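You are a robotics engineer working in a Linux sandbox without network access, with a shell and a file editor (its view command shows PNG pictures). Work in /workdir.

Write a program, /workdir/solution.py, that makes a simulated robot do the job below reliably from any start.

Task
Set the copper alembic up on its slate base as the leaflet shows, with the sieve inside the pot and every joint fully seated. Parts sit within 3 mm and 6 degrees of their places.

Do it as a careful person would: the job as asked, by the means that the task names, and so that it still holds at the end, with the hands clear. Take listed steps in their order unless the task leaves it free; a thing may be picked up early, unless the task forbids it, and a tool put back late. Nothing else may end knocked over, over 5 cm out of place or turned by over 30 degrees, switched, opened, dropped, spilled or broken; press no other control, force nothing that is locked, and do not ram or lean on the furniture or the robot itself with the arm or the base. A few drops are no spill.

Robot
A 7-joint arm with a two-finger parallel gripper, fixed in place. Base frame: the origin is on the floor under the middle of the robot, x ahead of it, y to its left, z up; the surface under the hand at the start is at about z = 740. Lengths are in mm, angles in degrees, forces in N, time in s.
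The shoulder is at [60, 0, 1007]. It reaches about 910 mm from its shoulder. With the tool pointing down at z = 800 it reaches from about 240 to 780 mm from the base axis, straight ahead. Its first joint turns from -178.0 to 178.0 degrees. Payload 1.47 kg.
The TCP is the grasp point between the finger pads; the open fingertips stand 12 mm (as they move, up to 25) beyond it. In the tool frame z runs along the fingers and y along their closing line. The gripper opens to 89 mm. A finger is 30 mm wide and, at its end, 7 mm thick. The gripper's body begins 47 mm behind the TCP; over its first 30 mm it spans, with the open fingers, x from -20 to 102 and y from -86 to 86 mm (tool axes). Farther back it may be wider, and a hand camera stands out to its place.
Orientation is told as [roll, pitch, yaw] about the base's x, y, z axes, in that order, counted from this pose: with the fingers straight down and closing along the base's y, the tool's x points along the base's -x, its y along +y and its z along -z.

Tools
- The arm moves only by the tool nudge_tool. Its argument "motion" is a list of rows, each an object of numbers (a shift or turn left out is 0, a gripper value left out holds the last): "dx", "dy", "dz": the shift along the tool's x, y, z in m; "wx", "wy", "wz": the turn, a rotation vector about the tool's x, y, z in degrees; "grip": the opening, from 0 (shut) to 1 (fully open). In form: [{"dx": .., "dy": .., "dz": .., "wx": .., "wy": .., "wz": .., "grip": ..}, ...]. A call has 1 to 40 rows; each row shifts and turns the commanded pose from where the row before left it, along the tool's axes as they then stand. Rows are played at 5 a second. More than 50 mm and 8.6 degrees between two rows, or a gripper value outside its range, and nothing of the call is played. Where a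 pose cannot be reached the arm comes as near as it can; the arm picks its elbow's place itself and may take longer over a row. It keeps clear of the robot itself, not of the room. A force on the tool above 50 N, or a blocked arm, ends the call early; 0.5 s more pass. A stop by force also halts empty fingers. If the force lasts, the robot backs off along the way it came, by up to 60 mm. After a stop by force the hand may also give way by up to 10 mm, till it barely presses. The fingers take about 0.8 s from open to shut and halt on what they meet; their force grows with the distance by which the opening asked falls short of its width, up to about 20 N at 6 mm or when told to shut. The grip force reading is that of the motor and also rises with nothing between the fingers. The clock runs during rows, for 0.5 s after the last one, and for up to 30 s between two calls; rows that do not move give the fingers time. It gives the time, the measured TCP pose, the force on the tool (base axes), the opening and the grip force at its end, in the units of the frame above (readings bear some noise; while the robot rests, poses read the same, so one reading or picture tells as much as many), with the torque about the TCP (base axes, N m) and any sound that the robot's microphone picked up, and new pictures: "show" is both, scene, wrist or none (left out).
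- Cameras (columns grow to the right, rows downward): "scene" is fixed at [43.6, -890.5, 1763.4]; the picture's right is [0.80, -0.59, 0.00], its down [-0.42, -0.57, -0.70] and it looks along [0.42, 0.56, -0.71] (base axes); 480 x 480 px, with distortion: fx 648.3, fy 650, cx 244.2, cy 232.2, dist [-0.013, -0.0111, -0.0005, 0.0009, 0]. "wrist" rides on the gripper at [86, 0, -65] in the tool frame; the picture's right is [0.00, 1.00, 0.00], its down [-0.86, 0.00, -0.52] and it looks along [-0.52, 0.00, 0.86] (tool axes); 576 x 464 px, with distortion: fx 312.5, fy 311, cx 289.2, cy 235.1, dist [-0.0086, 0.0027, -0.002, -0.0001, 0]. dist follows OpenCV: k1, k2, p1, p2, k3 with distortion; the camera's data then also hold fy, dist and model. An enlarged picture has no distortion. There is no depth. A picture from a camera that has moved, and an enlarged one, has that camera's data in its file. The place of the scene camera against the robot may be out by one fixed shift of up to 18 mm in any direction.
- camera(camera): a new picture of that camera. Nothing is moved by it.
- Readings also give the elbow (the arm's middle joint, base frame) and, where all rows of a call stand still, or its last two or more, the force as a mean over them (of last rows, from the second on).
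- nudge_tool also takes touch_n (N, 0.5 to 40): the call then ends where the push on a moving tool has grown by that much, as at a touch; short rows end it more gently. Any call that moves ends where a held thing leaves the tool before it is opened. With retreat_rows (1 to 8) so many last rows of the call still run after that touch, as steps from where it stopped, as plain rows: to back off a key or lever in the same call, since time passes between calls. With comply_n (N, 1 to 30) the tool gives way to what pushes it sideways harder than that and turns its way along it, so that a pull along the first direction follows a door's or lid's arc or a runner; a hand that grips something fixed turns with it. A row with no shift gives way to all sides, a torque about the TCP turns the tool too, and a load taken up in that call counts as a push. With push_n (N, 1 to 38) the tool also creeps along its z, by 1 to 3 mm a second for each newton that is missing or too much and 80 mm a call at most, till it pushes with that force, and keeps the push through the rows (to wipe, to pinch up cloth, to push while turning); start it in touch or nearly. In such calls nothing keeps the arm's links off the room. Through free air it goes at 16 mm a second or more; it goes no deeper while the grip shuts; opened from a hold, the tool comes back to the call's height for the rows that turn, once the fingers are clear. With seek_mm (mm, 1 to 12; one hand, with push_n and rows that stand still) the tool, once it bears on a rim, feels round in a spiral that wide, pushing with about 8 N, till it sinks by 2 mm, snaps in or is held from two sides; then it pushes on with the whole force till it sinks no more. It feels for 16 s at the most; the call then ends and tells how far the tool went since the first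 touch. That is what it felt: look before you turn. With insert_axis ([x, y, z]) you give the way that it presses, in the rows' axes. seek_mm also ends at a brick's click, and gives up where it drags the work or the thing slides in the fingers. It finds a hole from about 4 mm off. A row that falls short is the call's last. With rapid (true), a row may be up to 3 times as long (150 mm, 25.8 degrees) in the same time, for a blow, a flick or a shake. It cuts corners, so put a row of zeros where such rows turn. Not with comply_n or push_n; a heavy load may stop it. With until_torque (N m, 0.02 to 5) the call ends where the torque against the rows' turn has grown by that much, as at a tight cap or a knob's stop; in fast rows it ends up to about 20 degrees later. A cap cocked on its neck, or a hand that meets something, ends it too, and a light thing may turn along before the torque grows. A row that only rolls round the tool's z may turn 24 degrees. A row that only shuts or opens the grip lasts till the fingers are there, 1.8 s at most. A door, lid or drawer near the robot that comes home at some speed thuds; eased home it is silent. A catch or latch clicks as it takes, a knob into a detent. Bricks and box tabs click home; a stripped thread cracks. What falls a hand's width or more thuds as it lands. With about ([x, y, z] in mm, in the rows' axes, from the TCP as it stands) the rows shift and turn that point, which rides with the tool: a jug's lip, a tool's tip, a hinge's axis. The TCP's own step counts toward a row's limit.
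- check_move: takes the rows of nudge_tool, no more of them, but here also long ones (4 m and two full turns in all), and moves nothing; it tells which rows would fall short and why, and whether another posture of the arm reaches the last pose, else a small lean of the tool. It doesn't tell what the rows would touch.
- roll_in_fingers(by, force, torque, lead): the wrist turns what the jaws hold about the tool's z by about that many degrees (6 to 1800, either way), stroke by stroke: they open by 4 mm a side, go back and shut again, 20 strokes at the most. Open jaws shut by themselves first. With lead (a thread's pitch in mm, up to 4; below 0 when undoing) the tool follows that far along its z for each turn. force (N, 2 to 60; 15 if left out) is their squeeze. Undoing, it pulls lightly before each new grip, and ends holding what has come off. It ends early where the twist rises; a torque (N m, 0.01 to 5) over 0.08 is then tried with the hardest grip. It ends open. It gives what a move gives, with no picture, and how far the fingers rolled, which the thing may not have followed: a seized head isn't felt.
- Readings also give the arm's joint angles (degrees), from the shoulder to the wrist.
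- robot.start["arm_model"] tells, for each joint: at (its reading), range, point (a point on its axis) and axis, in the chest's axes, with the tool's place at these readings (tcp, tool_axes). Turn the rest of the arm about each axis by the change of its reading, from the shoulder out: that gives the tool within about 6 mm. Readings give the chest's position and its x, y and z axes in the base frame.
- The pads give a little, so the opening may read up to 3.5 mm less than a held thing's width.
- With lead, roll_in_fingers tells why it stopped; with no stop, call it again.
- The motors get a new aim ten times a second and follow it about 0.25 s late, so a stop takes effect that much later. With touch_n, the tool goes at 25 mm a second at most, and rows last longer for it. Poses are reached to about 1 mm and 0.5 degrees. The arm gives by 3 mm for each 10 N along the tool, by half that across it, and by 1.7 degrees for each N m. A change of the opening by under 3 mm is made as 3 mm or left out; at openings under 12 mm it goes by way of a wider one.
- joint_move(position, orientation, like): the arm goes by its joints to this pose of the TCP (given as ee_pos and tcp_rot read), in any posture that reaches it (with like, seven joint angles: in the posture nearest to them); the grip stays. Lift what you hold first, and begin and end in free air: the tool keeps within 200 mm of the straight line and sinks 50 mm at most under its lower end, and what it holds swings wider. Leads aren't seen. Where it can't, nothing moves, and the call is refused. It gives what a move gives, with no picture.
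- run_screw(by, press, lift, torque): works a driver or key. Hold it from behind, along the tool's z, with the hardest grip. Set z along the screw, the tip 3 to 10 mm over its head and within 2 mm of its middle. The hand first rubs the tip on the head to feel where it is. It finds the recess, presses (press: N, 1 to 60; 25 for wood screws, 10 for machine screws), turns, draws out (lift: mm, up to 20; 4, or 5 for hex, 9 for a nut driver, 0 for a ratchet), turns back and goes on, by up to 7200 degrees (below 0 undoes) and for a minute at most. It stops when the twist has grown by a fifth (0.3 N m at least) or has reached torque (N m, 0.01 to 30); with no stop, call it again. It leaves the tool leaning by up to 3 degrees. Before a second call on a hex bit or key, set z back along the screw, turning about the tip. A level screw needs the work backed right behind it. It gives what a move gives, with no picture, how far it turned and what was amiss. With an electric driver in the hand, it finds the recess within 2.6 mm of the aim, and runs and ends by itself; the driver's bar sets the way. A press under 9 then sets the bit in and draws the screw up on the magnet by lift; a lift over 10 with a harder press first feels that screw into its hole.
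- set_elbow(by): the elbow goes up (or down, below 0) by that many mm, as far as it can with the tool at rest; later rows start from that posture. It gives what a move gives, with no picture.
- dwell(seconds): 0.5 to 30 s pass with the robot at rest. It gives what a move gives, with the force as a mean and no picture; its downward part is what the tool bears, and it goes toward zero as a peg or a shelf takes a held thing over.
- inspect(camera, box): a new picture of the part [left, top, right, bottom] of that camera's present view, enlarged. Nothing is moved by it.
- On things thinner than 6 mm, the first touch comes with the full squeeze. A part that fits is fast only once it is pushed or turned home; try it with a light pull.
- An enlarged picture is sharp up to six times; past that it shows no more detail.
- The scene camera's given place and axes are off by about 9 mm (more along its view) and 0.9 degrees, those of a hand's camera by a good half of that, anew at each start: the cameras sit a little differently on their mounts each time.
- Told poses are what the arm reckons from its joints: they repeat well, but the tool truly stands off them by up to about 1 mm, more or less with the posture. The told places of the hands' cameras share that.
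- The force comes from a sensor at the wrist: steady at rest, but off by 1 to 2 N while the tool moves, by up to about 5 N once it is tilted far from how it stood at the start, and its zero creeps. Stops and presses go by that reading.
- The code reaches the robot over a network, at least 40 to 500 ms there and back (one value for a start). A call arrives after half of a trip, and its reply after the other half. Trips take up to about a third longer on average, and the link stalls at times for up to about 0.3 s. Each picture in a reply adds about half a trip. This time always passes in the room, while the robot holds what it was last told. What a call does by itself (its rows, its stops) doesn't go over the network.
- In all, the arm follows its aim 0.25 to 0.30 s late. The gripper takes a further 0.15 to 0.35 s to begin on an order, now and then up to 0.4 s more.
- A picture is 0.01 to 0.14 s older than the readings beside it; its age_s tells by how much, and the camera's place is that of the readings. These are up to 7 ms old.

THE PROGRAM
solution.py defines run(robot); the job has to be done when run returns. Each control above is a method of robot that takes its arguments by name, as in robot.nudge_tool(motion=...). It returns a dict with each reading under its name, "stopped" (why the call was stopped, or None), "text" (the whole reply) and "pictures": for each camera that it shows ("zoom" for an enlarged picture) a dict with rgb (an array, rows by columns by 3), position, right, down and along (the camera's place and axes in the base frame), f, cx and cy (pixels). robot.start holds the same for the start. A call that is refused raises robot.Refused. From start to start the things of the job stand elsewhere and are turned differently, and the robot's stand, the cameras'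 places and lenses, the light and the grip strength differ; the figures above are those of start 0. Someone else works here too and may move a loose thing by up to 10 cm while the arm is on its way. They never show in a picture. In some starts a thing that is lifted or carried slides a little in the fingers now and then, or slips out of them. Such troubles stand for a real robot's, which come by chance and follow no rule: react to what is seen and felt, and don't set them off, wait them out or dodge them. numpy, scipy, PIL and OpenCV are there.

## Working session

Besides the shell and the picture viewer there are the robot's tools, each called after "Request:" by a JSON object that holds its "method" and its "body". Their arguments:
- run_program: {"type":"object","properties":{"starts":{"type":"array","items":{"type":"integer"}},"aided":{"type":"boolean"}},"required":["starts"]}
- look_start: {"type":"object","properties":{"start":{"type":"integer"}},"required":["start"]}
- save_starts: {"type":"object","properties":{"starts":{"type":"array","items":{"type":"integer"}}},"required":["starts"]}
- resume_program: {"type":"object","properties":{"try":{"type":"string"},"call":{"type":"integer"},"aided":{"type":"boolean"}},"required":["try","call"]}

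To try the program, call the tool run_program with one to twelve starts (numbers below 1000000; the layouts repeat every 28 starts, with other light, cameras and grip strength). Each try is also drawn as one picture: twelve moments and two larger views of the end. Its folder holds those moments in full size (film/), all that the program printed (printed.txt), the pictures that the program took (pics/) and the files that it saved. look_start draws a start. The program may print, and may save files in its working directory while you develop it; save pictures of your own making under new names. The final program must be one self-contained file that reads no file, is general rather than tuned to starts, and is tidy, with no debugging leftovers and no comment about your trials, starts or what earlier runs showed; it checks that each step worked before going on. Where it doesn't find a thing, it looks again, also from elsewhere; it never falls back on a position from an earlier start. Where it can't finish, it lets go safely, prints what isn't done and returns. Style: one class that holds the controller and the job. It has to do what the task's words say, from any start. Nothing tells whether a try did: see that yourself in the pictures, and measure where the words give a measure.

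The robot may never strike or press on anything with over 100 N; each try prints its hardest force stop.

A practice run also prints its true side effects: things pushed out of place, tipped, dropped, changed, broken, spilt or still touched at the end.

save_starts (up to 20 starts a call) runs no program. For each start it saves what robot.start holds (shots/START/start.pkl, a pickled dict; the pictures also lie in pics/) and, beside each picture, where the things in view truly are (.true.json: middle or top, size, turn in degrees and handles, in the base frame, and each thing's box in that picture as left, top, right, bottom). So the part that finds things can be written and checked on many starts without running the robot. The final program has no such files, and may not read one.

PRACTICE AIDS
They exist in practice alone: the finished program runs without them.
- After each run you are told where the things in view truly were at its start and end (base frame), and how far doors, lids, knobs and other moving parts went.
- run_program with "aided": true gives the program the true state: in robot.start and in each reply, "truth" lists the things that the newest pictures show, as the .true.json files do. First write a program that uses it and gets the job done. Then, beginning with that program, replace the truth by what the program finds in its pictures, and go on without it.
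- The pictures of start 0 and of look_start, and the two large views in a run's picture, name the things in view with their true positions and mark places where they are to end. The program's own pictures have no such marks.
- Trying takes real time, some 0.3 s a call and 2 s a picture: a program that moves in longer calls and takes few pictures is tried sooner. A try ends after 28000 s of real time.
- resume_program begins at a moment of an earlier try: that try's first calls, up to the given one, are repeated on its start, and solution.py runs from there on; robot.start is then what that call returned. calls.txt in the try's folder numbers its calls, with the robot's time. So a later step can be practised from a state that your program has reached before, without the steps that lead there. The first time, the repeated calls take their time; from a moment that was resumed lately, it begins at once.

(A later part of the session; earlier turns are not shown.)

```bash
cd /workdir && sed -n 420,830p core.py
```

```text
    fingers = [(-15, 15, *sorted((side * a, side * b)), c, d) for a, b, c, d in links for side in (1, -1)]
    return fingers + [(-24, 24, -56, 56, -80, -47), (-38, 38, -56, 56, -150, -80), (68, 104, -18, 18, -90, -47),
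                      (30, 80, -8, 8, -130, -75), (-64, -30, -20, 20, -125, -75)]


@functools.cache
def fingertips(width):
    """The corners of the fingers' ends, shut on that width and opened from it."""
    return np.vstack([lattice(box, 1e3) for box in hand_boxes(width + GAPE)[:2] + hand_boxes(width)[:2]])


# ---------------------------------------------------------------- pictures

def camera_frame(picture):
    pose = frame(picture["position"])
    axes = np.array([picture["right"], picture["down"], picture["along"]]).T
    pose[:3, :3] = Rotation.from_matrix(axes).as_matrix()
    return pose


def lens_of(picture):
    return Record(focal=picture["f"], centre=np.array([picture["cx"], picture["cy"]]),
                  size=np.array(picture["rgb"].shape[1::-1]))


def pixels(view, local):
    return view.centre + view.focal * local[..., :2] / np.maximum(local[..., 2:], 1.0)


def read_at(image, where):
    """The image's values at these pixels, zero outside."""
    column, row = np.round(np.moveaxis(where, -1, 0)).astype(int)
    inside = (column >= 0) & (row >= 0) & (column < image.shape[1]) & (row < image.shape[0])
    return image[row * inside, column * inside] * inside


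def colour_steps(view, where, normals, offsets, directions):
    """How much the colour changes in the directions, at these offsets along each normal."""
    def sample(shift):
        spots = where[:, None] + normals[:, None] * offsets[:, None] + shift * directions[:, None]
        return cv2.remap(view.image, spots.astype(np.float32), None, cv2.INTER_LINEAR,
                         borderMode=cv2.BORDER_REPLICATE)
    return norm(sample(0.75) - sample(-0.75), axis=2)


def commonest_colour(views):
    return np.median(np.vstack([view.image[view.clear > 0][::20] for view in views]), axis=0)


def edge_match(view, where, normals, tolerance):
    """For each spot, how well a sharp edge runs just through it and just across its normal (0 to 1)."""
    offsets = np.linspace(-3, 3, 19) * tolerance
    across = colour_steps(view, where, normals, offsets, normals)
    along = colour_steps(view, where, normals, offsets[6:13], normals[:, ::-1] * (1, -1))
    near = across[:, 6:13]
    aligned = (near ** 2 / (near ** 2 + 12 * along ** 2 + 0.06 ** 2)).max(1)
    return aligned * (near.max(1) / (across.max(1) + 1e-6)) ** 5


def ramp(value, low, high):
    return np.clip((value - low) / (high - low), 0, 1)


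def colour_maps(view, table_colour):
    """How much (0 to 255) each pixel looks like each material, judged against the colour of the table."""
    tint = view.image - table_colour
    light, warm, yellow = tint.mean(2), tint[..., 0] - tint[..., 1], tint[..., 1] - tint[..., 2]
    grey = ramp(np.hypot(warm, yellow), 0.25, 0.12)
    table = grey * ramp(light, -0.5, -0.35) * ramp(light, 0.28, 0.18)
    specks = cv2.morphologyEx(light, cv2.MORPH_BLACKHAT, np.ones((7, 7), np.uint8))
    edge = ramp(norm(cv2.morphologyEx(view.image, cv2.MORPH_GRADIENT, np.ones((3, 3), np.uint8)), axis=2), 0.08, 0.3)
    maps = {"copper": ramp(warm, 0.12, 0.28) * ramp(warm - 0.6 * yellow, -0.05, 0.08),
            "brass": ramp(yellow, 0.15, 0.35) * ramp(0.6 * yellow - warm, -0.05, 0.08),
            "wood": ramp(yellow, 0.1, 0.2) * ramp(warm, 0.04, 0.12), "amber": ramp(yellow - warm, 0.03, 0.15),
            "red": ramp(warm - yellow, 0.15, 0.35), "blue": ramp(-yellow, 0.06, 0.2),
            "dark": grey * ramp(light, -0.25, -0.5), "white": grey * ramp(light, 0.1, 0.3),
            "pale": grey * ramp(light, -0.6, -0.35), "other": 1 - table,
            "dotted": grey * ramp(cv2.blur(specks, (7, 7)), 0.01, 0.05),
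            "edge": edge, "smooth": 1 - edge, "anything": 1}
    return {material: np.uint8(255 * shown * view.clear) for material, shown in maps.items()}


# ---------------------------------------------------------------- the job

class AlembicBuilder:
    """Moves the arm, finds the parts and puts the still together."""

    def __init__(self, robot):
        self.robot = robot
        self.held = self.held_width = self.in_hand = self.seen_in_hand = None
        start = robot.start
        self.note(start)
        self.aim = self.tool
        arm, chest = start["arm_model"], frame(start["chest position"])
        chest[:3, :3] = np.array(start["chest axes"]).T
        self.pivots = mapped(chest, arm["point"])
        self.axles = unit(np.array(arm["axis"]) @ chest[:3, :3].T)
        self.zero_angles, self.zero_tool = np.array(arm["at"]), self.tool
        self.limits = np.array(arm["range"]) + [12, -12]
        self.limits[3] = 28, 165
        self.lens = lens_of(start["pictures"]["wrist"])
        self.mount = inv(self.tool) @ camera_frame(start["pictures"]["wrist"])
        self.skew = np.eye(4)
        self.table = TABLE_HEIGHT
        self.table_colour = None
        self.places, self.last_seen, self.given_up = {}, {}, collections.defaultdict(list)
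        self.surveys = 0
        self.clutter = np.zeros((1, 3))
        self.done = []
        self.unrest, self.gape = 0.0, GAPE
        self.random = np.random.default_rng(0)

    # ------------------------------------------------------------ arm model

    def forward(self, angles):
        """Tool poses, joint points and joint axes for rows of joint angles."""
        link = np.tile(np.eye(4), (len(angles), 1, 1))
        points, axes = [], []
        for pivot, axle, change in zip(self.pivots, self.axles, (angles - self.zero_angles).T):
            points.append(link[:, :3, :3] @ pivot + link[:, :3, 3])
            axes.append(link[:, :3, :3] @ axle)
            joint = np.tile(np.eye(4), (len(angles), 1, 1))
            joint[:, :3, :3] = Rotation.from_rotvec(np.outer(change, axle), degrees=True).as_matrix()
            joint[:, :3, 3] = pivot - joint[:, :3, :3] @ pivot
            link = link @ joint
        return link @ self.zero_tool, np.stack(points, 1), np.stack(axes, 1)

    def postures(self, goals, near=None):
        """Joint angles for tool poses, elbow up or near the given ones, and which poses they reach."""
        goals = np.array(goals)
        if near is None:
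            angles = np.tile([0.0, 20, 0, 100, 0, 50, 0], (len(goals), 1))
            angles[:, 0] = bearing(goals[:, :3, 3] - 150 * goals[:, :3, 2] - self.pivots[0])
            angles[:, 6] = (angles[:, 0] - bearing(goals[:, :3, 1]) + 90) % 360 - 180
        else:
            angles = np.broadcast_to(near, (len(goals), 7))
        low, high = self.limits.T
        for step in range(32):
            angles = np.clip(angles, low, high)
            tool, points, axes = self.forward(angles)
            miss = np.c_[(goals - tool)[:, :3, 3] / 5, turn_of(goals @ inv(tool))]
            jacobian = np.concatenate([np.radians(np.cross(axes, tool[:, None, :3, 3] - points)) / 5, axes], 2)
            pull = -0.4 * angles * [0, 0, 1, 0, 0.3, 0, 0] * (near is None and step < 22)
            free = np.ones_like(angles)
            for _ in range(2):
                part = jacobian * free[..., None]
                rest = miss - np.einsum("nj,njk->nk", pull, part)
                push = np.linalg.solve(part.transpose(0, 2, 1) @ part + 1e-3 * np.eye(6), rest[..., None])
                change = pull * free + (part @ push)[..., 0]
                free = free * ~(((angles <= low) & (change < 0)) | ((angles >= high) & (change > 0)))
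            angles = angles + change / np.maximum(1, np.abs(change).max(1, keepdims=True) / 25)
        apart = norm(points[:, 5, :2] - self.pivots[0, :2], axis=1)
        aside = np.abs(angles[:, 1] * np.sin(np.radians(angles[:, 2])))
        elbow_up = (points[:, 3, 2] > self.pivots[0, 2] + 40) & (aside < 47)
        return angles, (norm(miss, axis=1) < 0.15) & (apart > 190) & elbow_up

    def obstacles(self, but=(), below=(), spot=UP):
        """Points on all things but the named ones; the bearers `below` don't count close to the spot."""
        clouds = {name: skin_of(name, pose) for name, pose in self.places.items() if name not in but}
        return np.vstack([cloud[norm(cloud - spot, axis=1) > 60] if name in below else cloud
                          for name, cloud in clouds.items()] + [self.clutter])

    def clearances(self, angles, opening, cloud, laden=False):
        """For each posture, the room round the hand, the arm and, if laden, the part in the hand."""
        boxes = hand_boxes(opening)
        corners = np.vstack([lattice(box, 1e3) for box in boxes[2:]])
        gains = np.r_[2.5, 2.5, 1.5, 1.5, np.ones(len(boxes) - 4)]
        room, tree = [], laden and cKDTree(cloud)
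        for tool, point, axis in zip(*self.forward(angles)):
            local = mapped(inv(tool), cloud)
            local = local[norm(local, axis=1) < 260]
            gaps = [box_distance(local, box).min(initial=200) * gain for box, gain in zip(boxes, gains)]
            gaps.append(2 * (mapped(tool, corners)[:, 2].min() - self.table))
            if laden:
                load = skin_of(self.held, tool @ self.in_hand)
                gaps += [tree.query(load, distance_upper_bound=80)[0].min(), load[:, 2].min() - self.table]
            flange, wrist = mapped(tool, [(0, 0, -150), (0, 0, -250)])
            bulge = point[5] - 70 * axis[5]
            for a, b, radius in ((flange, wrist, 42), (wrist, point[5], 45), (point[5] + 20 * axis[5], bulge, 45),
                                 (bulge, (point[5] + point[3]) / 2 - 40 * axis[5], 48), (point[5], point[3], 55)):
                share = np.clip((cloud - a) @ (b - a) / ((b - a) @ (b - a)), 0, 1)
                apart = norm(cloud - a - share[:, None] * (b - a), axis=1).min()
                gaps.append(min(apart, a[2] - self.table, b[2] - self.table) - radius)
            room.append(min(gaps))
        return np.array(room)

    def choose(self, options, opening, cloud, laden=False, wanted=30):
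        """The best of the options (cost, tool poses, tag) by its cost, reach and room, or None.

        After failed tries the costs are shaken, so that the same way isn't chosen again and again.
        """
        if not options:
            return None
        cost = np.array([option[0] for option in options]) + self.unrest * self.random.random(len(options))
        stages, able = [], True
        for poses in zip(*(option[1] for option in options)):
            angles, reached = self.postures(poses, stages[-1] if stages else None)
            stages.append(angles)
            able = able & reached
        stages = np.stack(stages, 1)
        cost += (np.abs(stages[:, 0] - self.angles) @ [0, 0, 0, 0, 0, 0, 0.02]
                 + (np.abs(stages) @ [0, 0, 0.1, 0, 0.04, 0, 0]).max(1)
                 + (np.maximum(np.abs(stages[..., 6]) - 135, 0) * 0.2
                    + np.maximum(45 - stages[..., 3], 0) * 0.6
                    + np.maximum(15 - np.abs(stages[..., 5]), 0) * 0.4).max(1))
        best = None
        for index in np.argsort(cost):
            if able[index] and (best is None or cost[index] < best.cost):
                room = self.clearances(stages[index], opening, cloud, laden).min()
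                total = cost[index] + 0.08 * max(wanted - room, 0) ** 2
                if room > 2 and (best is None or total < best.cost):
                    best = Record(cost=total, poses=options[index][1], tag=options[index][2],
                                  angles=stages[index], room=room)
        return best

    # ------------------------------------------------------------ moving

    def note(self, reply):
        self.tool = frame(reply["ee_pos"]) @ frame(
            turn=Rotation.from_euler("xyz", reply["tcp_rot"], degrees=True).as_rotvec(degrees=True)) @ TOOL_DOWN
        self.angles, self.force = np.array(reply["joint angles"]), np.array(reply["force"])
        self.opening, self.stopped = reply["grip_width"], reply["stopped"]
        if self.held and self.opening < 2.5:
            self.last_seen[self.held], self.held = self.tool[:3, 3], None

    def play(self, poses, lag=5.0, **options):
        """Takes the tool through the poses, a row each. False if that ended early."""
        for first in range(0, len(poses), 40):
            rows = []
            for pose in poses[first:first + 40]:
                step = inv(self.aim) @ pose
                rows.append(dict(zip(("dx", "dy", "dz", "wx", "wy", "wz"),
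                                     np.r_[step[:3, 3] / 1000, turn_of(step)].tolist())))
                self.aim = pose
            self.note(self.robot.nudge_tool(motion=rows, **options))
            miss = inv(self.aim) @ self.tool
            if self.stopped or norm(miss[:3, 3]) > lag or norm(turn_of(miss)) > 0.4 * lag:
                self.aim = self.tool
                self.feel_load()
                return False
        return True

    def feel_load(self):
        """Gives fingers that are closing further the time to show whether they still hold their part."""
        if self.held and (self.opening < self.held_width - 3.5 or "left the tool" in (self.stopped or "")):
            stopped = self.stopped
            self.note(self.robot.dwell(seconds=1.5))
            self.stopped = stopped

    def slide(self, goal, pace=15.0, **options):
        """A straight move at that many mm a row."""
        step = inv(self.aim) @ goal
        count = int(max(norm(step[:3, 3]) / pace, norm(turn_of(step)) / 4) + 1)
        shares = np.arange(1, count + 1) / count
        if "touch_n" not in options:
            shares = np.r_[shares[0] / 3, shares[:-1], 1 - 0.3 / count, 1, 1]
        return self.play([self.aim @ frame(step[:3, 3] * s, turn_of(step) * s) for s in shares], **options)

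    def settle(self, goal):
        """Corrects the aim until the tool reads the goal."""
        for _ in range(3):
            miss = inv(self.tool) @ goal
            if norm(miss[:3, 3]) < 0.7 and norm(turn_of(miss)) < 0.4:
                return
            self.play([self.aim @ frame(0.7 * miss[:3, 3], 0.7 * turn_of(miss))] * 2)
            self.aim = goal

    def grip(self, opening):
        self.note(self.robot.nudge_tool(motion=[{"grip": float(np.clip(opening / FULL_OPENING, 0, 1))}]))
        self.note(self.robot.dwell(seconds=0.5))

    def route(self, target):
        """Postures from here to the target: straight if there is room, else over the things."""
        cloud, laden = self.obstacles(), self.held is not None
        ends = np.array([self.angles, target])
        needed = min(30, 0.8 * self.clearances(ends, self.opening, cloud, laden).min())
        best = (-np.inf, ends)
        for rise in (0, 50, 100, 150, 200, 260, 320):
            corners = [ends[0]]
            tools = self.forward(ends)[0]
            level = tools[:, 2, 3].min() + rise
            for tool, angles in zip(tools, ends):
                if tool[2, 3] < level - 1:
                    inward = unit((self.pivots[0] - tool[:3, 3]) * [1, 1, 0])
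                    lifted = [raised(frame(inward * pull) @ tool, level - tool[2, 3])
                              for pull in (0, 30, 60, 100, 150, -50)]
                    found, reached = self.postures(lifted, angles)
                    corners += list(found[reached][:1])
            corners = np.array(corners + [ends[1]])
            path = np.vstack([np.linspace(a, b, int(np.abs(b - a)[:6].max() / 2.5 + abs(b - a)[6] / 15) + 2)
                              for a, b in zip(corners, corners[1:])])
            room = self.clearances(path, self.opening, cloud, laden).min()
            if room > best[0]:
                best = room, corners
            if room >= needed:
                break
        return best

    def travel(self, goal, target):
        """Brings the tool to the goal and the arm into the target posture, clear of everything."""
        room, corners = self.route(target)
        if room < 1:
            return False
        for a, b in zip(corners, corners[1:]):
            probe = self.forward(np.linspace(a, b, 21))[0]
            steps = inv(probe[:-1]) @ probe[1:]
            count = int(max(norm(steps[:, :3, 3], axis=1).max() / 1.4, norm(turn_of(steps), axis=1).max() / 0.26)) + 3
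            shares = np.r_[0, np.cumsum(np.minimum(np.minimum(np.arange(count), np.arange(count)[::-1]) + 1, 3))]
            shares = shares[1:] / shares[-1]
            poses = self.forward(a + shares[:, None] * (b - a))[0]
            if not self.play(poses, lag=12) and (self.stopped or not self.swing(poses[-1], b)):
                return False
        if np.abs(self.angles - target).max() > 15 and not self.swing(goal, target):
            if self.stopped or self.clearances([self.angles], self.opening, self.obstacles())[0] < min(room, 10):
                return False
        return self.slide(goal)

    def swing(self, goal, target):
        """Goes to the goal by the joints."""
        orientation = Rotation.from_matrix((goal @ TOOL_DOWN)[:3, :3]).as_euler("xyz", degrees=True)
        try:
            self.note(self.robot.joint_move(position=goal[:3, 3].tolist(), orientation=orientation.tolist(),
                                            like=target.tolist()))
        except self.robot.Refused:
            return False
        self.aim = self.tool if self.stopped else goal
        return not self.stopped

    # ------------------------------------------------------------ seeing

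    def view_from(self, tool, lens):
        """What a camera with this lens would have in sight: where the fingers and their load hide things."""
        view = Record(told=tool @ self.mount, focal=lens.focal, centre=lens.centre,
                      clear=np.pad(np.ones(lens.size[::-1] - 8, np.float32), 4),
                      load=self.held and (self.held, tool @ self.in_hand))
        for box in hand_boxes(self.opening)[:6]:
            corners = pixels(view, mapped(inv(self.mount @ self.skew), lattice(box, 1e3)))
            cv2.fillConvexPoly(view.clear, cv2.convexHull(corners.astype(np.int32)), 0)
        return view

    def snap(self, points=None, margin=8.0):
        """A picture by the hand camera, enlarged round the points if some are given."""
        low, high = np.zeros(2), self.lens.size
        if points is not None:
            local = mapped(inv(self.tool @ self.mount @ self.skew), points)
            spots = pixels(self.lens, local)
            half = np.ptp(spots, axis=0) / 2 + margin * self.lens.focal / local[:, 2].mean()
            half = self.lens.size / 2 * np.clip((2 * half / self.lens.size).max(), 0.2, 1)
            middle = np.clip((spots.min(0) + spots.max(0)) / 2, half, self.lens.size - half)
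            low, high = middle - half, middle + half
        box = [int(round(value)) for value in (*low, *high)]
        picture = self.robot.inspect(camera="wrist", box=box)["pictures"]["zoom"]
        view = self.view_from(self.tool, lens_of(picture))
        view.told = camera_frame(picture)
        view.image = cv2.GaussianBlur(np.log(picture["rgb"].astype(np.float32) + 25), (0, 0), 1.0)
        return view

    def go_to_best(self, options, wanted=30):
        """Takes the tool to the best of the (cost, pose) options."""
        plan = self.choose([(cost, [pose], None) for cost, pose in options], self.opening, self.obstacles(),
                           self.held is not None, wanted)
        return plan is not None and self.travel(plan.poses[0], plan.angles[0])

    def aimed(self, point, distance, turn):
        """The tool pose, turned so from pointing down, that has the point in front of the camera."""
        sight = mapped(self.mount @ self.skew, (0, -0.1 * distance, distance))
        return frame(point) @ turn @ TOOL_DOWN @ frame(-sight)

    def look_down(self, point, distance):
        """A whole picture of the point from as nearly straight above as the arm allows."""
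        options = [(0.5 * abs(pitch - 26) + 0.2 * more, self.aimed(point, distance + more, spin(yaw) @ tilt(pitch)))
                   for yaw, pitch, more in itertools.product(range(0, 360, 20), (-15, 0, 13, 26, 40, 55), (0, 90))]
        return [self.snap()] if self.go_to_best(options, wanted=45) else []

    def look_from_sides(self, points):
        """Two pictures enlarged round the points, from opposite sides."""
        middle, views = (points.min(0) + points.max(0)) / 2, []
        for side in (90, 270):
            options = [(0.3 * abs(more) + 0.4 * pitch + 0.1 * distance,
                        self.aimed(middle, distance, spin(bearing(middle) + side + more) @ tilt(pitch)))
                       for more, pitch, distance in itertools.product(range(-75, 76, 25), (-5, 10, 26), (260, 360))]
            if self.go_to_best(options, wanted=45):
                views.append(self.snap(points, 12))
        return views

    def look_closely(self, name, spot, tool):
        """Takes the tool, turned as given, to where the camera looks down on a spot of a thing unhindered."""
        back = unit(-(tool @ self.mount)[:3, 2] * (1, 1, 0))
        camera = (tool @ self.mount @ self.skew)[:3, 3]
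        sights = []
        for behind, aside, above in itertools.product((-10, 25, 60, 120), (0, -30, 30, -65, 65), (130, 170, 220)):
            shift = behind * back + aside * np.cross(UP, back) + above * UP
            pose = frame(spot + shift - camera) @ tool
            shown = self.edges_in(name, self.places[name], self.view_from(pose, self.lens))[0]
            sights.append(((norm(shown - spot, axis=1) < 45).sum(), 0.2 * np.hypot(behind, aside) + 0.1 * above, pose))
        most = max(count for count, _, _ in sights) + 1
        return self.go_to_best([(cost - 60 * count / most, pose) for count, cost, pose in sights if count > 0.4 * most])

    def edges_in(self, name, pose, view):
        """The edges of a thing that show in a view: places, pixels, normals and the image's pull on them."""
        camera = view.told @ self.skew
        points, tangents = outline(MODELS[name], mapped(inv(pose), camera[:3, 3]))
        points, tangents = mapped(pose, points), tangents @ pose[:3, :3].T
        keep = read_at(view.clear, pixels(view, mapped(inv(camera), points))) > 0
        for other, place in [*self.places.items(), *([view.load] if view.load else [])]:
            if other not in (name, "leaflet") and norm(place[:3, 3] - pose[:3, 3]) < 200:
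                back = inv(place)
                keep[keep] = ~hidden(MODELS[other], mapped(back, points[keep]), mapped(back, camera[:3, 3]))
        points, tangents = points[keep], tangents[keep]
        local = mapped(inv(camera), points)
        where = pixels(view, local)
```

```bash
cd /workdir && sed -n 830,1230p core.py
```

```text
        where = pixels(view, local)
        along = unit(pixels(view, mapped(inv(camera), points + 0.1 * tangents)) - where)
        normals = np.c_[along[:, 1], -along[:, 0]]
        slope = np.c_[normals, -(normals * local[:, :2]).sum(1) / local[:, 2]] * view.focal / local[:, 2:]
        return points, where, normals, slope @ camera[:3, :3].T

    def fit(self, name, pose, views, slack, about=None, reach=4.0, mount_slack=(0,) * 6):
        """Moves a pose till the thing's edges lie on the pictures' edges; gives it and how well they do.

        slack tells how far the pose may be out, as shifts and turns in the frame `about`; mount_slack
        tells the same of the camera's mount, which is then corrected too.
        """
        about = frame(pose[:3, 3]) if about is None else about
        spread = np.r_[slack, mount_slack].astype(float)
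        free, total = spread > 0, np.zeros(12)
        offsets = np.linspace(-2, 2, 41)
        for level in (1, 0.5, 0.25, 0.12, 0, 0):
            rows, strength = [], []
            for view in views:
                points, where, normals, slope = self.edges_in(name, pose, view)
                if len(points) < 10:
                    continue
                width = max(level * reach * norm(slope, axis=1).mean(), 2.0)
                blocks = []
                for sign, hinge in ((1, about), (-1, view.told @ self.skew)):
                    pull = sign * slope @ hinge[:3, :3] / width
                    blocks += [pull, np.radians(np.cross(mapped(inv(hinge), points), pull))]
                rows.append(np.hstack(blocks)[:, free])
                fine = int(width / 8) + 1
                power = colour_steps(view, where, normals, np.linspace(-2, 2, 40 * fine + 1) * width, normals) ** 2
                strength.append(ndimage.maximum_filter1d(power / (power + 0.15 ** 2), fine, axis=1)[:, ::fine])
            if not rows:
                return pose, 0.0
            rows, strength = np.vstack(rows), np.vstack(strength)
            prior, drift = np.diag(spread[free] ** -2.0), total[free]
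            scatter = np.linalg.cholesky(inv(rows.T @ rows / len(rows) * 2 * free.sum() + prior))
            guesses = self.random.normal(size=(1500 if level else 1, free.sum())) @ scatter.T
            guesses[0] = 0
            some = np.arange(0, len(rows), len(rows) // 1200 + 1)
            cells = np.clip(guesses @ rows[some].T * 10 + 20.5, 0, 40).astype(int)
            merit = ndimage.gaussian_filter1d(strength, 1.0, axis=1)[some, cells].mean(1)
            change = guesses[np.argmax(merit - 0.004 * (((guesses + drift) / spread[free]) ** 2).sum(1))]
            for _ in range(12):
                off = (offsets - (rows @ change)[:, None]) / (0.25 if level else 0.5)
                share = strength ** 2 * np.exp(-0.5 * off ** 2)
                mass = share.sum(1) + 1e-9
                weighted = rows.T * (mass / (mass + 1.0)) * 0.5
                change = np.linalg.solve(weighted @ rows + prior, weighted @ (share @ offsets / mass) - prior @ drift)
            step = np.zeros(12)
            step[free] = change
            total += step
            move = about @ frame(step[:3], step[3:6]) @ inv(about)
            pose, about, self.skew = move @ pose, move @ about, self.skew @ frame(step[6:9], step[9:])
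        return pose, self.support(name, pose, views)

    def support(self, name, pose, views):
        """The share of a thing's edges that the views bear out; it is low if they do so in one direction only."""
        matches, slopes = [np.zeros(10)], [circle(0.6, 0)]
        for view in views:
            _, where, normals, slope = self.edges_in(name, pose, view)
            if len(where):
                matches.append(edge_match(view, where, normals, max(0.55, 0.3 * norm(slope, axis=1).mean())))
                slopes.append(unit(slope))
        matches, weights = np.concatenate(matches), (np.vstack(slopes) @ circle(1, 0, 24).T) ** 2
        return min(matches.mean(), 1.5 * (matches @ weights / weights.sum(0)).min())

    # ------------------------------------------------------------ finding

    def floor(self, points):
        """The height of the table under the points, or of what stands flat on it there."""
        heights = np.full(points.shape[:-1], self.table)
        for name, height in (("slate", 14), ("rest", 30)):
            if name in self.places:
                local = mapped(inv(self.places[name]), points)
                heights[box_distance(local[..., :2], MODELS[name].bounds[:4]) < 0] += height
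        return heights

    def ground(self, origin, area):
        """A grid of points on the floor of the area (x0, x1, y0, y1)."""
        grid = np.meshgrid(np.arange(*area[:2], CELL), np.arange(*area[2:], CELL), 0)
        points = mapped(origin, np.concatenate(grid, -1))
        points[..., 2] = self.floor(points)
        return points

    def colour_layers(self, views, ground):
        """Gives layer(level): for each material, how well (0 to 255) the views agree on it so many cells up."""
        maps = [colour_maps(view, self.table_colour) for view in views]

        @functools.cache
        def layer(level):
            sums = collections.defaultdict(lambda: np.zeros(ground.shape[:2], np.float32))
            for view, shown in zip(views, maps):
                where = pixels(view, mapped(inv(view.told @ self.skew), ground + UP * CELL * level))
                where = cv2.convertMaps(np.float32(where), None, cv2.CV_16SC2)
                for material, image in shown.items():
                    sums[material] += cv2.remap(image, *where, cv2.INTER_LINEAR)
            return {material: np.uint8(255 * total / (sums["anything"] + 128)) for material, total in sums.items()}
        return layer

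    def resting(self, name, layer, ground, origin):
        """The poses on the ground at which a thing's colours show, each with its score."""
        model, peaks = MODELS[name], []
        for pose in (spin(yaw) @ pose for pose in attitudes(name) for yaw in headings(name, pose)):
            score, colours = 1.0, model.colours if lean(pose) < 20 else getattr(model, "fallen", model.colours)
            for material, points in colours:
                cells = np.round(mapped(pose, points) / CELL).astype(int)
                shifted = [np.roll(layer(z)[material], (-y, -x), (0, 1)) for x, y, z in cells]
                score *= np.mean(shifted, axis=0, dtype=np.float32) / 255
            score = cv2.GaussianBlur(score ** (1 / len(colours)), (0, 0), 0.6)
            for y, x in np.argwhere((score > 0.3) & (score == cv2.dilate(score, np.ones((9, 9))))):
                peaks.append((score[y, x] * likelihood(name, pose), ground[y, x], pose))
        peaks.sort(key=lambda peak: -peak[0])
        return [(score, frame(spot - origin[:3, 3]) @ origin @ pose) for score, spot, pose in peaks[:3000]]

    def tumbled(self, name, layer, ground, origin):
        """The poses of any attitude at which a part's colours show: random ones, bettered step by step."""
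        model = PARTS[name]
        corner = frame((ground[0, 0] - origin[:3, 3]) * (1, 1, 0)) @ origin
        floor = ground[..., 2] - corner[2, 3]
        space = ground[:, :, None] + UP * CELL * np.arange(40)[:, None]
        volumes = [np.stack([layer(level)[material] for level in range(40)], -1) for material, _ in model.colours]
        filled = np.argwhere(volumes[0] > 150)
        known = cKDTree(self.obstacles(but=["slate", "rest"])).query(space[tuple(filled.T)])[0] < 14
        volumes[0][tuple(filled[known].T)] = 0
        seeds = mapped(inv(corner), space[tuple(filled[~known].T)])
        if not len(seeds):
            return []

        def scores(turns, places):
            total = 0
            for volume, (_, points) in zip(volumes, model.colours):
                spots = (points - model.middle) @ turns.as_matrix().transpose(0, 2, 1) + places[:, None]
                x, y = (np.clip(np.round(spots[..., k] / CELL), 0, floor.shape[1 - k] - 1).astype(int) for k in (0, 1))
                level = np.round((spots[..., 2] - floor[y, x]) / CELL).astype(int)
                total += (volume[y, x, level % 40] * (level % 40 == level)).sum(1)
            return total / 255 / sum(len(points) for _, points in model.colours)

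        turns = Rotation.random(60000, self.random)
        places = self.random.choice(seeds, 60000) - turns.apply(
            self.random.choice(model.colours[0][1], 60000) - model.middle)
        keep = np.argsort(-scores(turns, places))[:500]
        for stride in np.geomspace(10, 1, 16):
            parents = np.repeat(keep, 30)
            steps = self.random.normal(0, stride, (len(parents), 6)) * self.random.random((len(parents), 1))
            steps[::30] = 0
            turns = turns[parents] * Rotation.from_rotvec(steps[:, 3:] * (4, 1.5, 1.5), degrees=True)
            places = places[parents] + steps[:, :3]
            merit = scores(turns, places)
            keep = merit.reshape(-1, 30).argmax(1) + np.arange(0, len(parents), 30)
        return [(merit[k], corner @ frame(places[k], turns[k].as_rotvec(degrees=True)) @ frame(-model.middle))
                for k in keep[np.argsort(-merit[keep])] if merit[k] > 0.4]

    def candidates(self, name, layer, ground, origin):
        """Queues of (score, pose) at which a thing may be; those to be tried first come first."""
        found = (self.tumbled if name == "neck" else self.resting)(name, layer, ground, origin)
        if name in IN_REST and "rest" in self.places and not (name == "neck" and name in self.last_seen):
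            found.insert(0, (0.6, self.places["rest"] @ IN_REST[name]))
        if name in self.last_seen and set(bearers(name)) <= {"slate", *self.done}:
            found.insert(0, (0.6, self.home(name).poses[0]))
        queues = [[(score, pose) for score, pose in found if (lean(pose) < 20) == upright] for upright in (True, False)]
        if name == "coil" and name in self.last_seen:
            queues.append(self.tumbled(name, layer, ground, origin))
        return queues

    def near_seat(self, name, pose):
        return name in PARTS and norm(mapped(self.places["slate"], PARTS[name].seat) - pose[:3, 3]) < 15

    def taken(self, name, pose):
        """Whether something known stands where this pose puts the thing."""
        if name == "rest" or self.near_seat(name, pose):
            return False
        model = MODELS[name]
        for other, place in self.places.items():
            middle, known = middle_of(name, inv(place) @ pose), MODELS[other]
            if other == "leaflet":
                if (box_distance(skin_of(name, inv(place) @ pose), known.bounds) < 0).mean() > 0.5:
                    return True
            elif other not in ("slate", "rest"):
                near = 0.4 * (np.ptp(model.skin, axis=0).min() + np.ptp(known.skin, axis=0).min())
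                if norm(middle - known.middle) < near or norm(known.skin - middle, axis=1).min() < 6:
                    return True
        return False

    def showing(self, name, pose, views):
        """The views that have a good part of a thing in sight."""
        points = skin_of(name, pose)
        return [view for view in views if read_at(view.clear, pixels(
            view, mapped(inv(view.told @ self.skew), points))).mean() > (0.15 if name == "leaflet" else 0.6)]

    def verify(self, name, pose, views):
        """Fits a rough pose to the views; gives the fitted pose and its support."""
        roll = 60 if name == "coil" else 4 * (name in ANGULAR)
        slack = (4, 4, 4, 6, 6, roll) if 0.1 < lean(pose) < 179.9 else (4, 4, 8 * (name == "slate"), 0, 0, roll)
        views, about = self.showing(name, pose, views), pose @ frame(MODELS[name].middle)
        starts = [pose @ spin(turn) for turn in ((0, 90, 180, 270) if name == "coil" else (0,))]
        return max((self.fit(name, start, views, slack, about, 7) for start in starts), key=lambda found: found[1])

    def examine(self, name, pose, views):
        """Fits a pose to enlarged views, letting the part be tilted or propped up if that fits clearly better."""
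        pose, support = self.verify(name, pose, views)
        for slack in (4, 10):
            roll = slack * (name in ("coil", "neck"))
            other, gain = self.fit(name, pose, views, (3, 3, slack / 2, slack, slack, roll),
                                   pose @ frame(MODELS[name].middle), slack)
            if gain > support + 0.08 and self.sunk(name, other) < 3:
                pose, support = other, gain
        return raised(pose, self.sunk(name, pose)), support

    def sunk(self, name, pose):
        """How far a pose puts a thing into the table."""
        return max(self.table - skin_of(name, pose)[:, 2].min(), 0)

    def propped(self, name, spot, views):
        """The pose of any attitude near the spot that enlarged views bear out best, and its support."""
        middle, found = frame(PARTS[name].middle), []
        for slant in range(0, 181, 30):
            for yaw in np.linspace(0, 360, int(11 * np.sin(np.radians(slant))) + 1, endpoint=False):
                about = frame(spot) @ spin(yaw) @ tilt(slant)
                found.append(self.fit(name, about @ inv(middle), views, (5, 5, 5, 12, 12, 0), about, 10))
        found.sort(key=lambda fitted: -fitted[1])
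        return max((self.examine(name, pose, views) for pose, _ in found[:5]), key=lambda fitted: fitted[1])

    def try_out(self, name, queue, trials, views):
        """Fits the next candidates of a queue for as long as one of them might beat the thing's best trial."""
        own = [trial for trial in trials if trial.name == name]
        while (queue and sum(trial.queue is queue for trial in own) < 8
               and all(trial.merit < 0.62 * queue[0][0] for trial in own)):
            colour, rough = queue.pop(0)
            if not any(alike(name, rough, trial.rough) for trial in own) and not self.taken(name, rough):
                pose, support = self.verify(name, rough, views)
                doubtful = name in self.last_seen or colour * support < 0.24 and name not in LARGE
                own.append(Record(name=name, queue=queue, rough=rough, pose=pose, colour=colour,
                                  merit=colour * support, doubtful=doubtful))
                trials.append(own[-1])

    def settle_doubt(self, best, trials, candidates):
        """Judges everything that might lie at the spot of a trial by a close look; poses given up count for less."""
        spot = middle_of(best.name, best.pose)
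        near = [trial for trial in trials if norm(middle_of(trial.name, trial.pose) - spot) < 30]
        for colour, rough in candidates:
            if len(near) < 12 and norm(middle_of(best.name, rough) - spot) < 20 and not any(
                    trial.name == best.name and alike(best.name, rough, trial.rough) for trial in near):
                near.append(Record(name=best.name, queue=None, rough=rough, pose=rough, colour=colour))
                trials.append(near[-1])
        views = self.look_from_sides(skin_of(best.name, best.pose))
        for trial in near:
            trial.pose, support = self.examine(trial.name, trial.pose, views)
            trust = 0.85 ** sum(alike(trial.name, trial.pose, pose) for pose in self.given_up[trial.name])
            trial.merit, trial.doubtful = trust * trial.colour ** 0.5 * support * (support > SEEN), False
        if best.name in self.last_seen and best.name != "neck" and max(trial.merit for trial in near) < 0.33:
            pose, support = self.propped(best.name, spot, views)
            if support > 0.56:
                best.pose, best.merit = pose, best.colour ** 0.5 * support

    def search(self, names, views, origin, area=WORK_AREA):
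        """Looks for the things in the views and notes where they are, the surest first."""
        ground = self.ground(origin, area)
        layer = self.colour_layers(views, ground)
        waiting = {name: self.candidates(name, layer, ground, origin) for name in names}
        candidates = {name: sorted(itertools.chain(*queues), key=lambda found: -found[0])
                      for name, queues in waiting.items()}
        trials = []
        while waiting:
            trials = [trial for trial in trials if trial.name in waiting and not self.taken(trial.name, trial.pose)]
            for name, queues in waiting.items():
                for queue in queues:
                    self.try_out(name, queue, trials, views)
            best = max(trials, key=lambda trial: trial.merit, default=None)
            if best is None or best.merit < 0.1:
                return
            if best.doubtful:
                self.settle_doubt(best, trials, candidates[best.name])
            else:
                self.places[best.name] = best.pose
                del waiting[best.name]

    def find_clutter(self, views):
        """Notes whatever else stands up from the table."""
        ground = self.ground(self.places["slate"], (WORK_AREA[0], 340, -170, 300))
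        layer = self.colour_layers(views, ground)
        known = np.vstack([skin_of(name, pose) for name, pose in self.places.items()])
        unknown = cKDTree(known[:, :2]).query(ground[..., :2])[0] > 16
        cloud = [np.zeros((1, 3))]
        for level in range(7, 40, 4):
            filled = np.uint8((layer(level)["pale"] < 30) & (layer(level)["other"] > 165) & unknown)
            unknown = cv2.dilate(cv2.erode(filled, np.ones((3, 3))), np.ones((5, 5))) > 0
            cloud.append(ground[::2, ::2][unknown[::2, ::2]] + UP * CELL * (level + 2))
        self.clutter = np.vstack(cloud)

    def find_slate(self):
        """Turns the elbow up and looks over the table from high above until the slate shows."""
        goal = frame((400, 100, self.tool[2, 3] + 80)) @ spin(195) @ TOOL_DOWN
        self.swing(goal, self.postures([goal])[0][0])
        for azimuth in (15, -25, 55, -5, 35, -50, 80):
            spot = mapped(spin(azimuth), (560, 0, self.table))
            views = self.look_down(spot, 450)
            if views:
                self.table_colour = commonest_colour(views)
                self.search(["slate"], views, frame(spot), (-330, 330, -420, 420))
                if "slate" in self.places and self.calibrate():
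                    return True
                self.places.pop("slate", None)
        return False

    def calibrate(self):
        """Measures the slate and the camera's mount together, from pictures taken all round."""
        slate, self.skew = self.places["slate"], np.eye(4)
        away = bearing(slate[:3, 3])
        views = []
        for yaw, pitch, roll, distance in ((180, 26, 0, 300), (180, 0, 0, 230), (240, 10, 25, 260), (290, 0, 0, 240),
                                           (180, 50, 0, 260), (120, 10, -25, 260), (70, 0, 0, 240)):
            turns = [(abs(more), spin(away + yaw + more) @ tilt(pitch, roll)) for more in (0, -20, 20, -40, 40)]
            if self.go_to_best([(cost, self.aimed(slate[:3, 3] + 14 * UP, distance, turn)) for cost, turn in turns]):
                views.append(self.snap(skin_of("slate", slate), 25))
        views += self.look_over([(-190, 0), (190, 0)], 370)
        sightings = [(view, *self.fit("slate", slate, [view], (12, 12, 10, 0, 0, 2), reach=20)) for view in views]
        good = [(view, pose) for view, pose, support in sightings if support > SEEN]
        if len(good) < 4:
            return False
        terms = np.vstack([np.c_[np.eye(3), -view.told[:3, :3]] for view, _ in good])
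        answer = np.linalg.lstsq(terms, np.ravel([pose[:3, 3] for _, pose in good]), rcond=None)[0]
        slate, self.skew = good[0][1], frame(answer[3:])
        slate[:3, 3] = answer[:3]
        level = abs(slate[2, 3] - TABLE_HEIGHT) < 5
        if level:
            slate[2, 3] = TABLE_HEIGHT
        for reach in (6, 3, 1.5):
            slate, support = self.fit("slate", slate, views, (3, 3, 0 if level else 3, 0, 0, 1), reach=reach,
                                      mount_slack=(3, 3, 3, 0.7, 0.7, 0.7))
        self.places["slate"], self.table = slate, slate[2, 3]
        return support > SEEN

    def look_over(self, spots, distance):
        """Whole pictures from above these spots of the slate's frame, each survey shifting them a little."""
        shift = np.array([[0, 0], [-60, 25], [45, -30]])[self.surveys % 3]
        spots = mapped(self.places["slate"], np.c_[spots + shift, np.zeros(len(spots))])
        return [view for spot in spots for view in self.look_down(spot, distance)]

    def missing(self, models):
        return [name for name in models if name not in self.places and name != self.held]

    def survey(self):
        """Looks over the whole work area, first from high up, and finds whatever is missing."""
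        views = self.look_over([(-400, 0), (-170, 70), (60, 70), (280, 0)], 430)
        self.table_colour = commonest_colour(views)
        self.search(self.missing(["rest", "leaflet"]), views, self.places["slate"])
        views += self.look_over([(x, -110) for x in (310, 130, -50, -230, -410)], 310)
        if "leaflet" in self.places:
            views += self.look_over([(x, 110) for x in (-410, -230, -50, 130, 310)], 310)
        self.review(views)
        self.search(self.missing(MODELS), views, self.places["slate"])
        self.find_clutter(views)
        self.surveys += 1

    def review(self, views):
        """Forgets the loose parts that the views don't show where they were, and names them."""
        gone = []
        for name in [name for name in PARTS if name in self.places and name not in self.done]:
            shown = self.showing(name, self.places[name], views)
            if shown and self.fit(name, self.places[name], shown, (2, 2, 0, 0, 0, 0))[1] < 0.22:
                self.forget(name)
                gone.append(name)
        return gone

    def sharpen(self, name, spot=None, slack=3.0):
        """Measures where a thing stands from a picture enlarged round it, or round a spot of it."""
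        pose = self.places[name]
        points = skin_of(name, pose)
        if name in FIXTURES:
            points = points[norm(points - spot, axis=1) < 45]
        view = self.snap(points, 6 + slack)
        turn = slack if name == "neck" or 20 < lean(pose) < 160 else 0
        about = frame(middle_of(name, pose))
        seen, support = self.fit(name, pose, [view], (slack, slack, 0, 0, 0, turn), about, 1.5 * slack)
        if support < (0.22 if norm((seen - pose)[:3, 3]) < 2.5 else SEEN):
            return False
        self.places[name] = seen
        return True

    def is_home(self, name):
        """Whether two close looks show a part upright on its seat."""
        seat = self.places[name]
        pose, support = self.examine(name, seat, self.look_from_sides(skin_of(name, seat)))
        return support > 0.25 and norm(middle_of(name, pose) - middle_of(name, seat)) < 4 and lean(pose) < 6

    def check_towers(self):
        """Sees that each tower's top is in place; where it isn't, counts it as undone and looks at the next."""
        for side in (HEAT, COOL):
            for name in [name for name in reversed(self.done) if PARTS[name].seat[0] in (side, 0)]:
                if self.is_home(name):
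                    break
                self.done.remove(name)
                self.forget(name)

    def forget(self, name):
        self.given_up[name].append(self.places[name])
        self.last_seen[name] = middle_of(name, self.places.pop(name))

    def look_again(self):
        """Looks for the parts that aren't where they were: round about, then everywhere."""
        for name in self.missing(self.last_seen):
```

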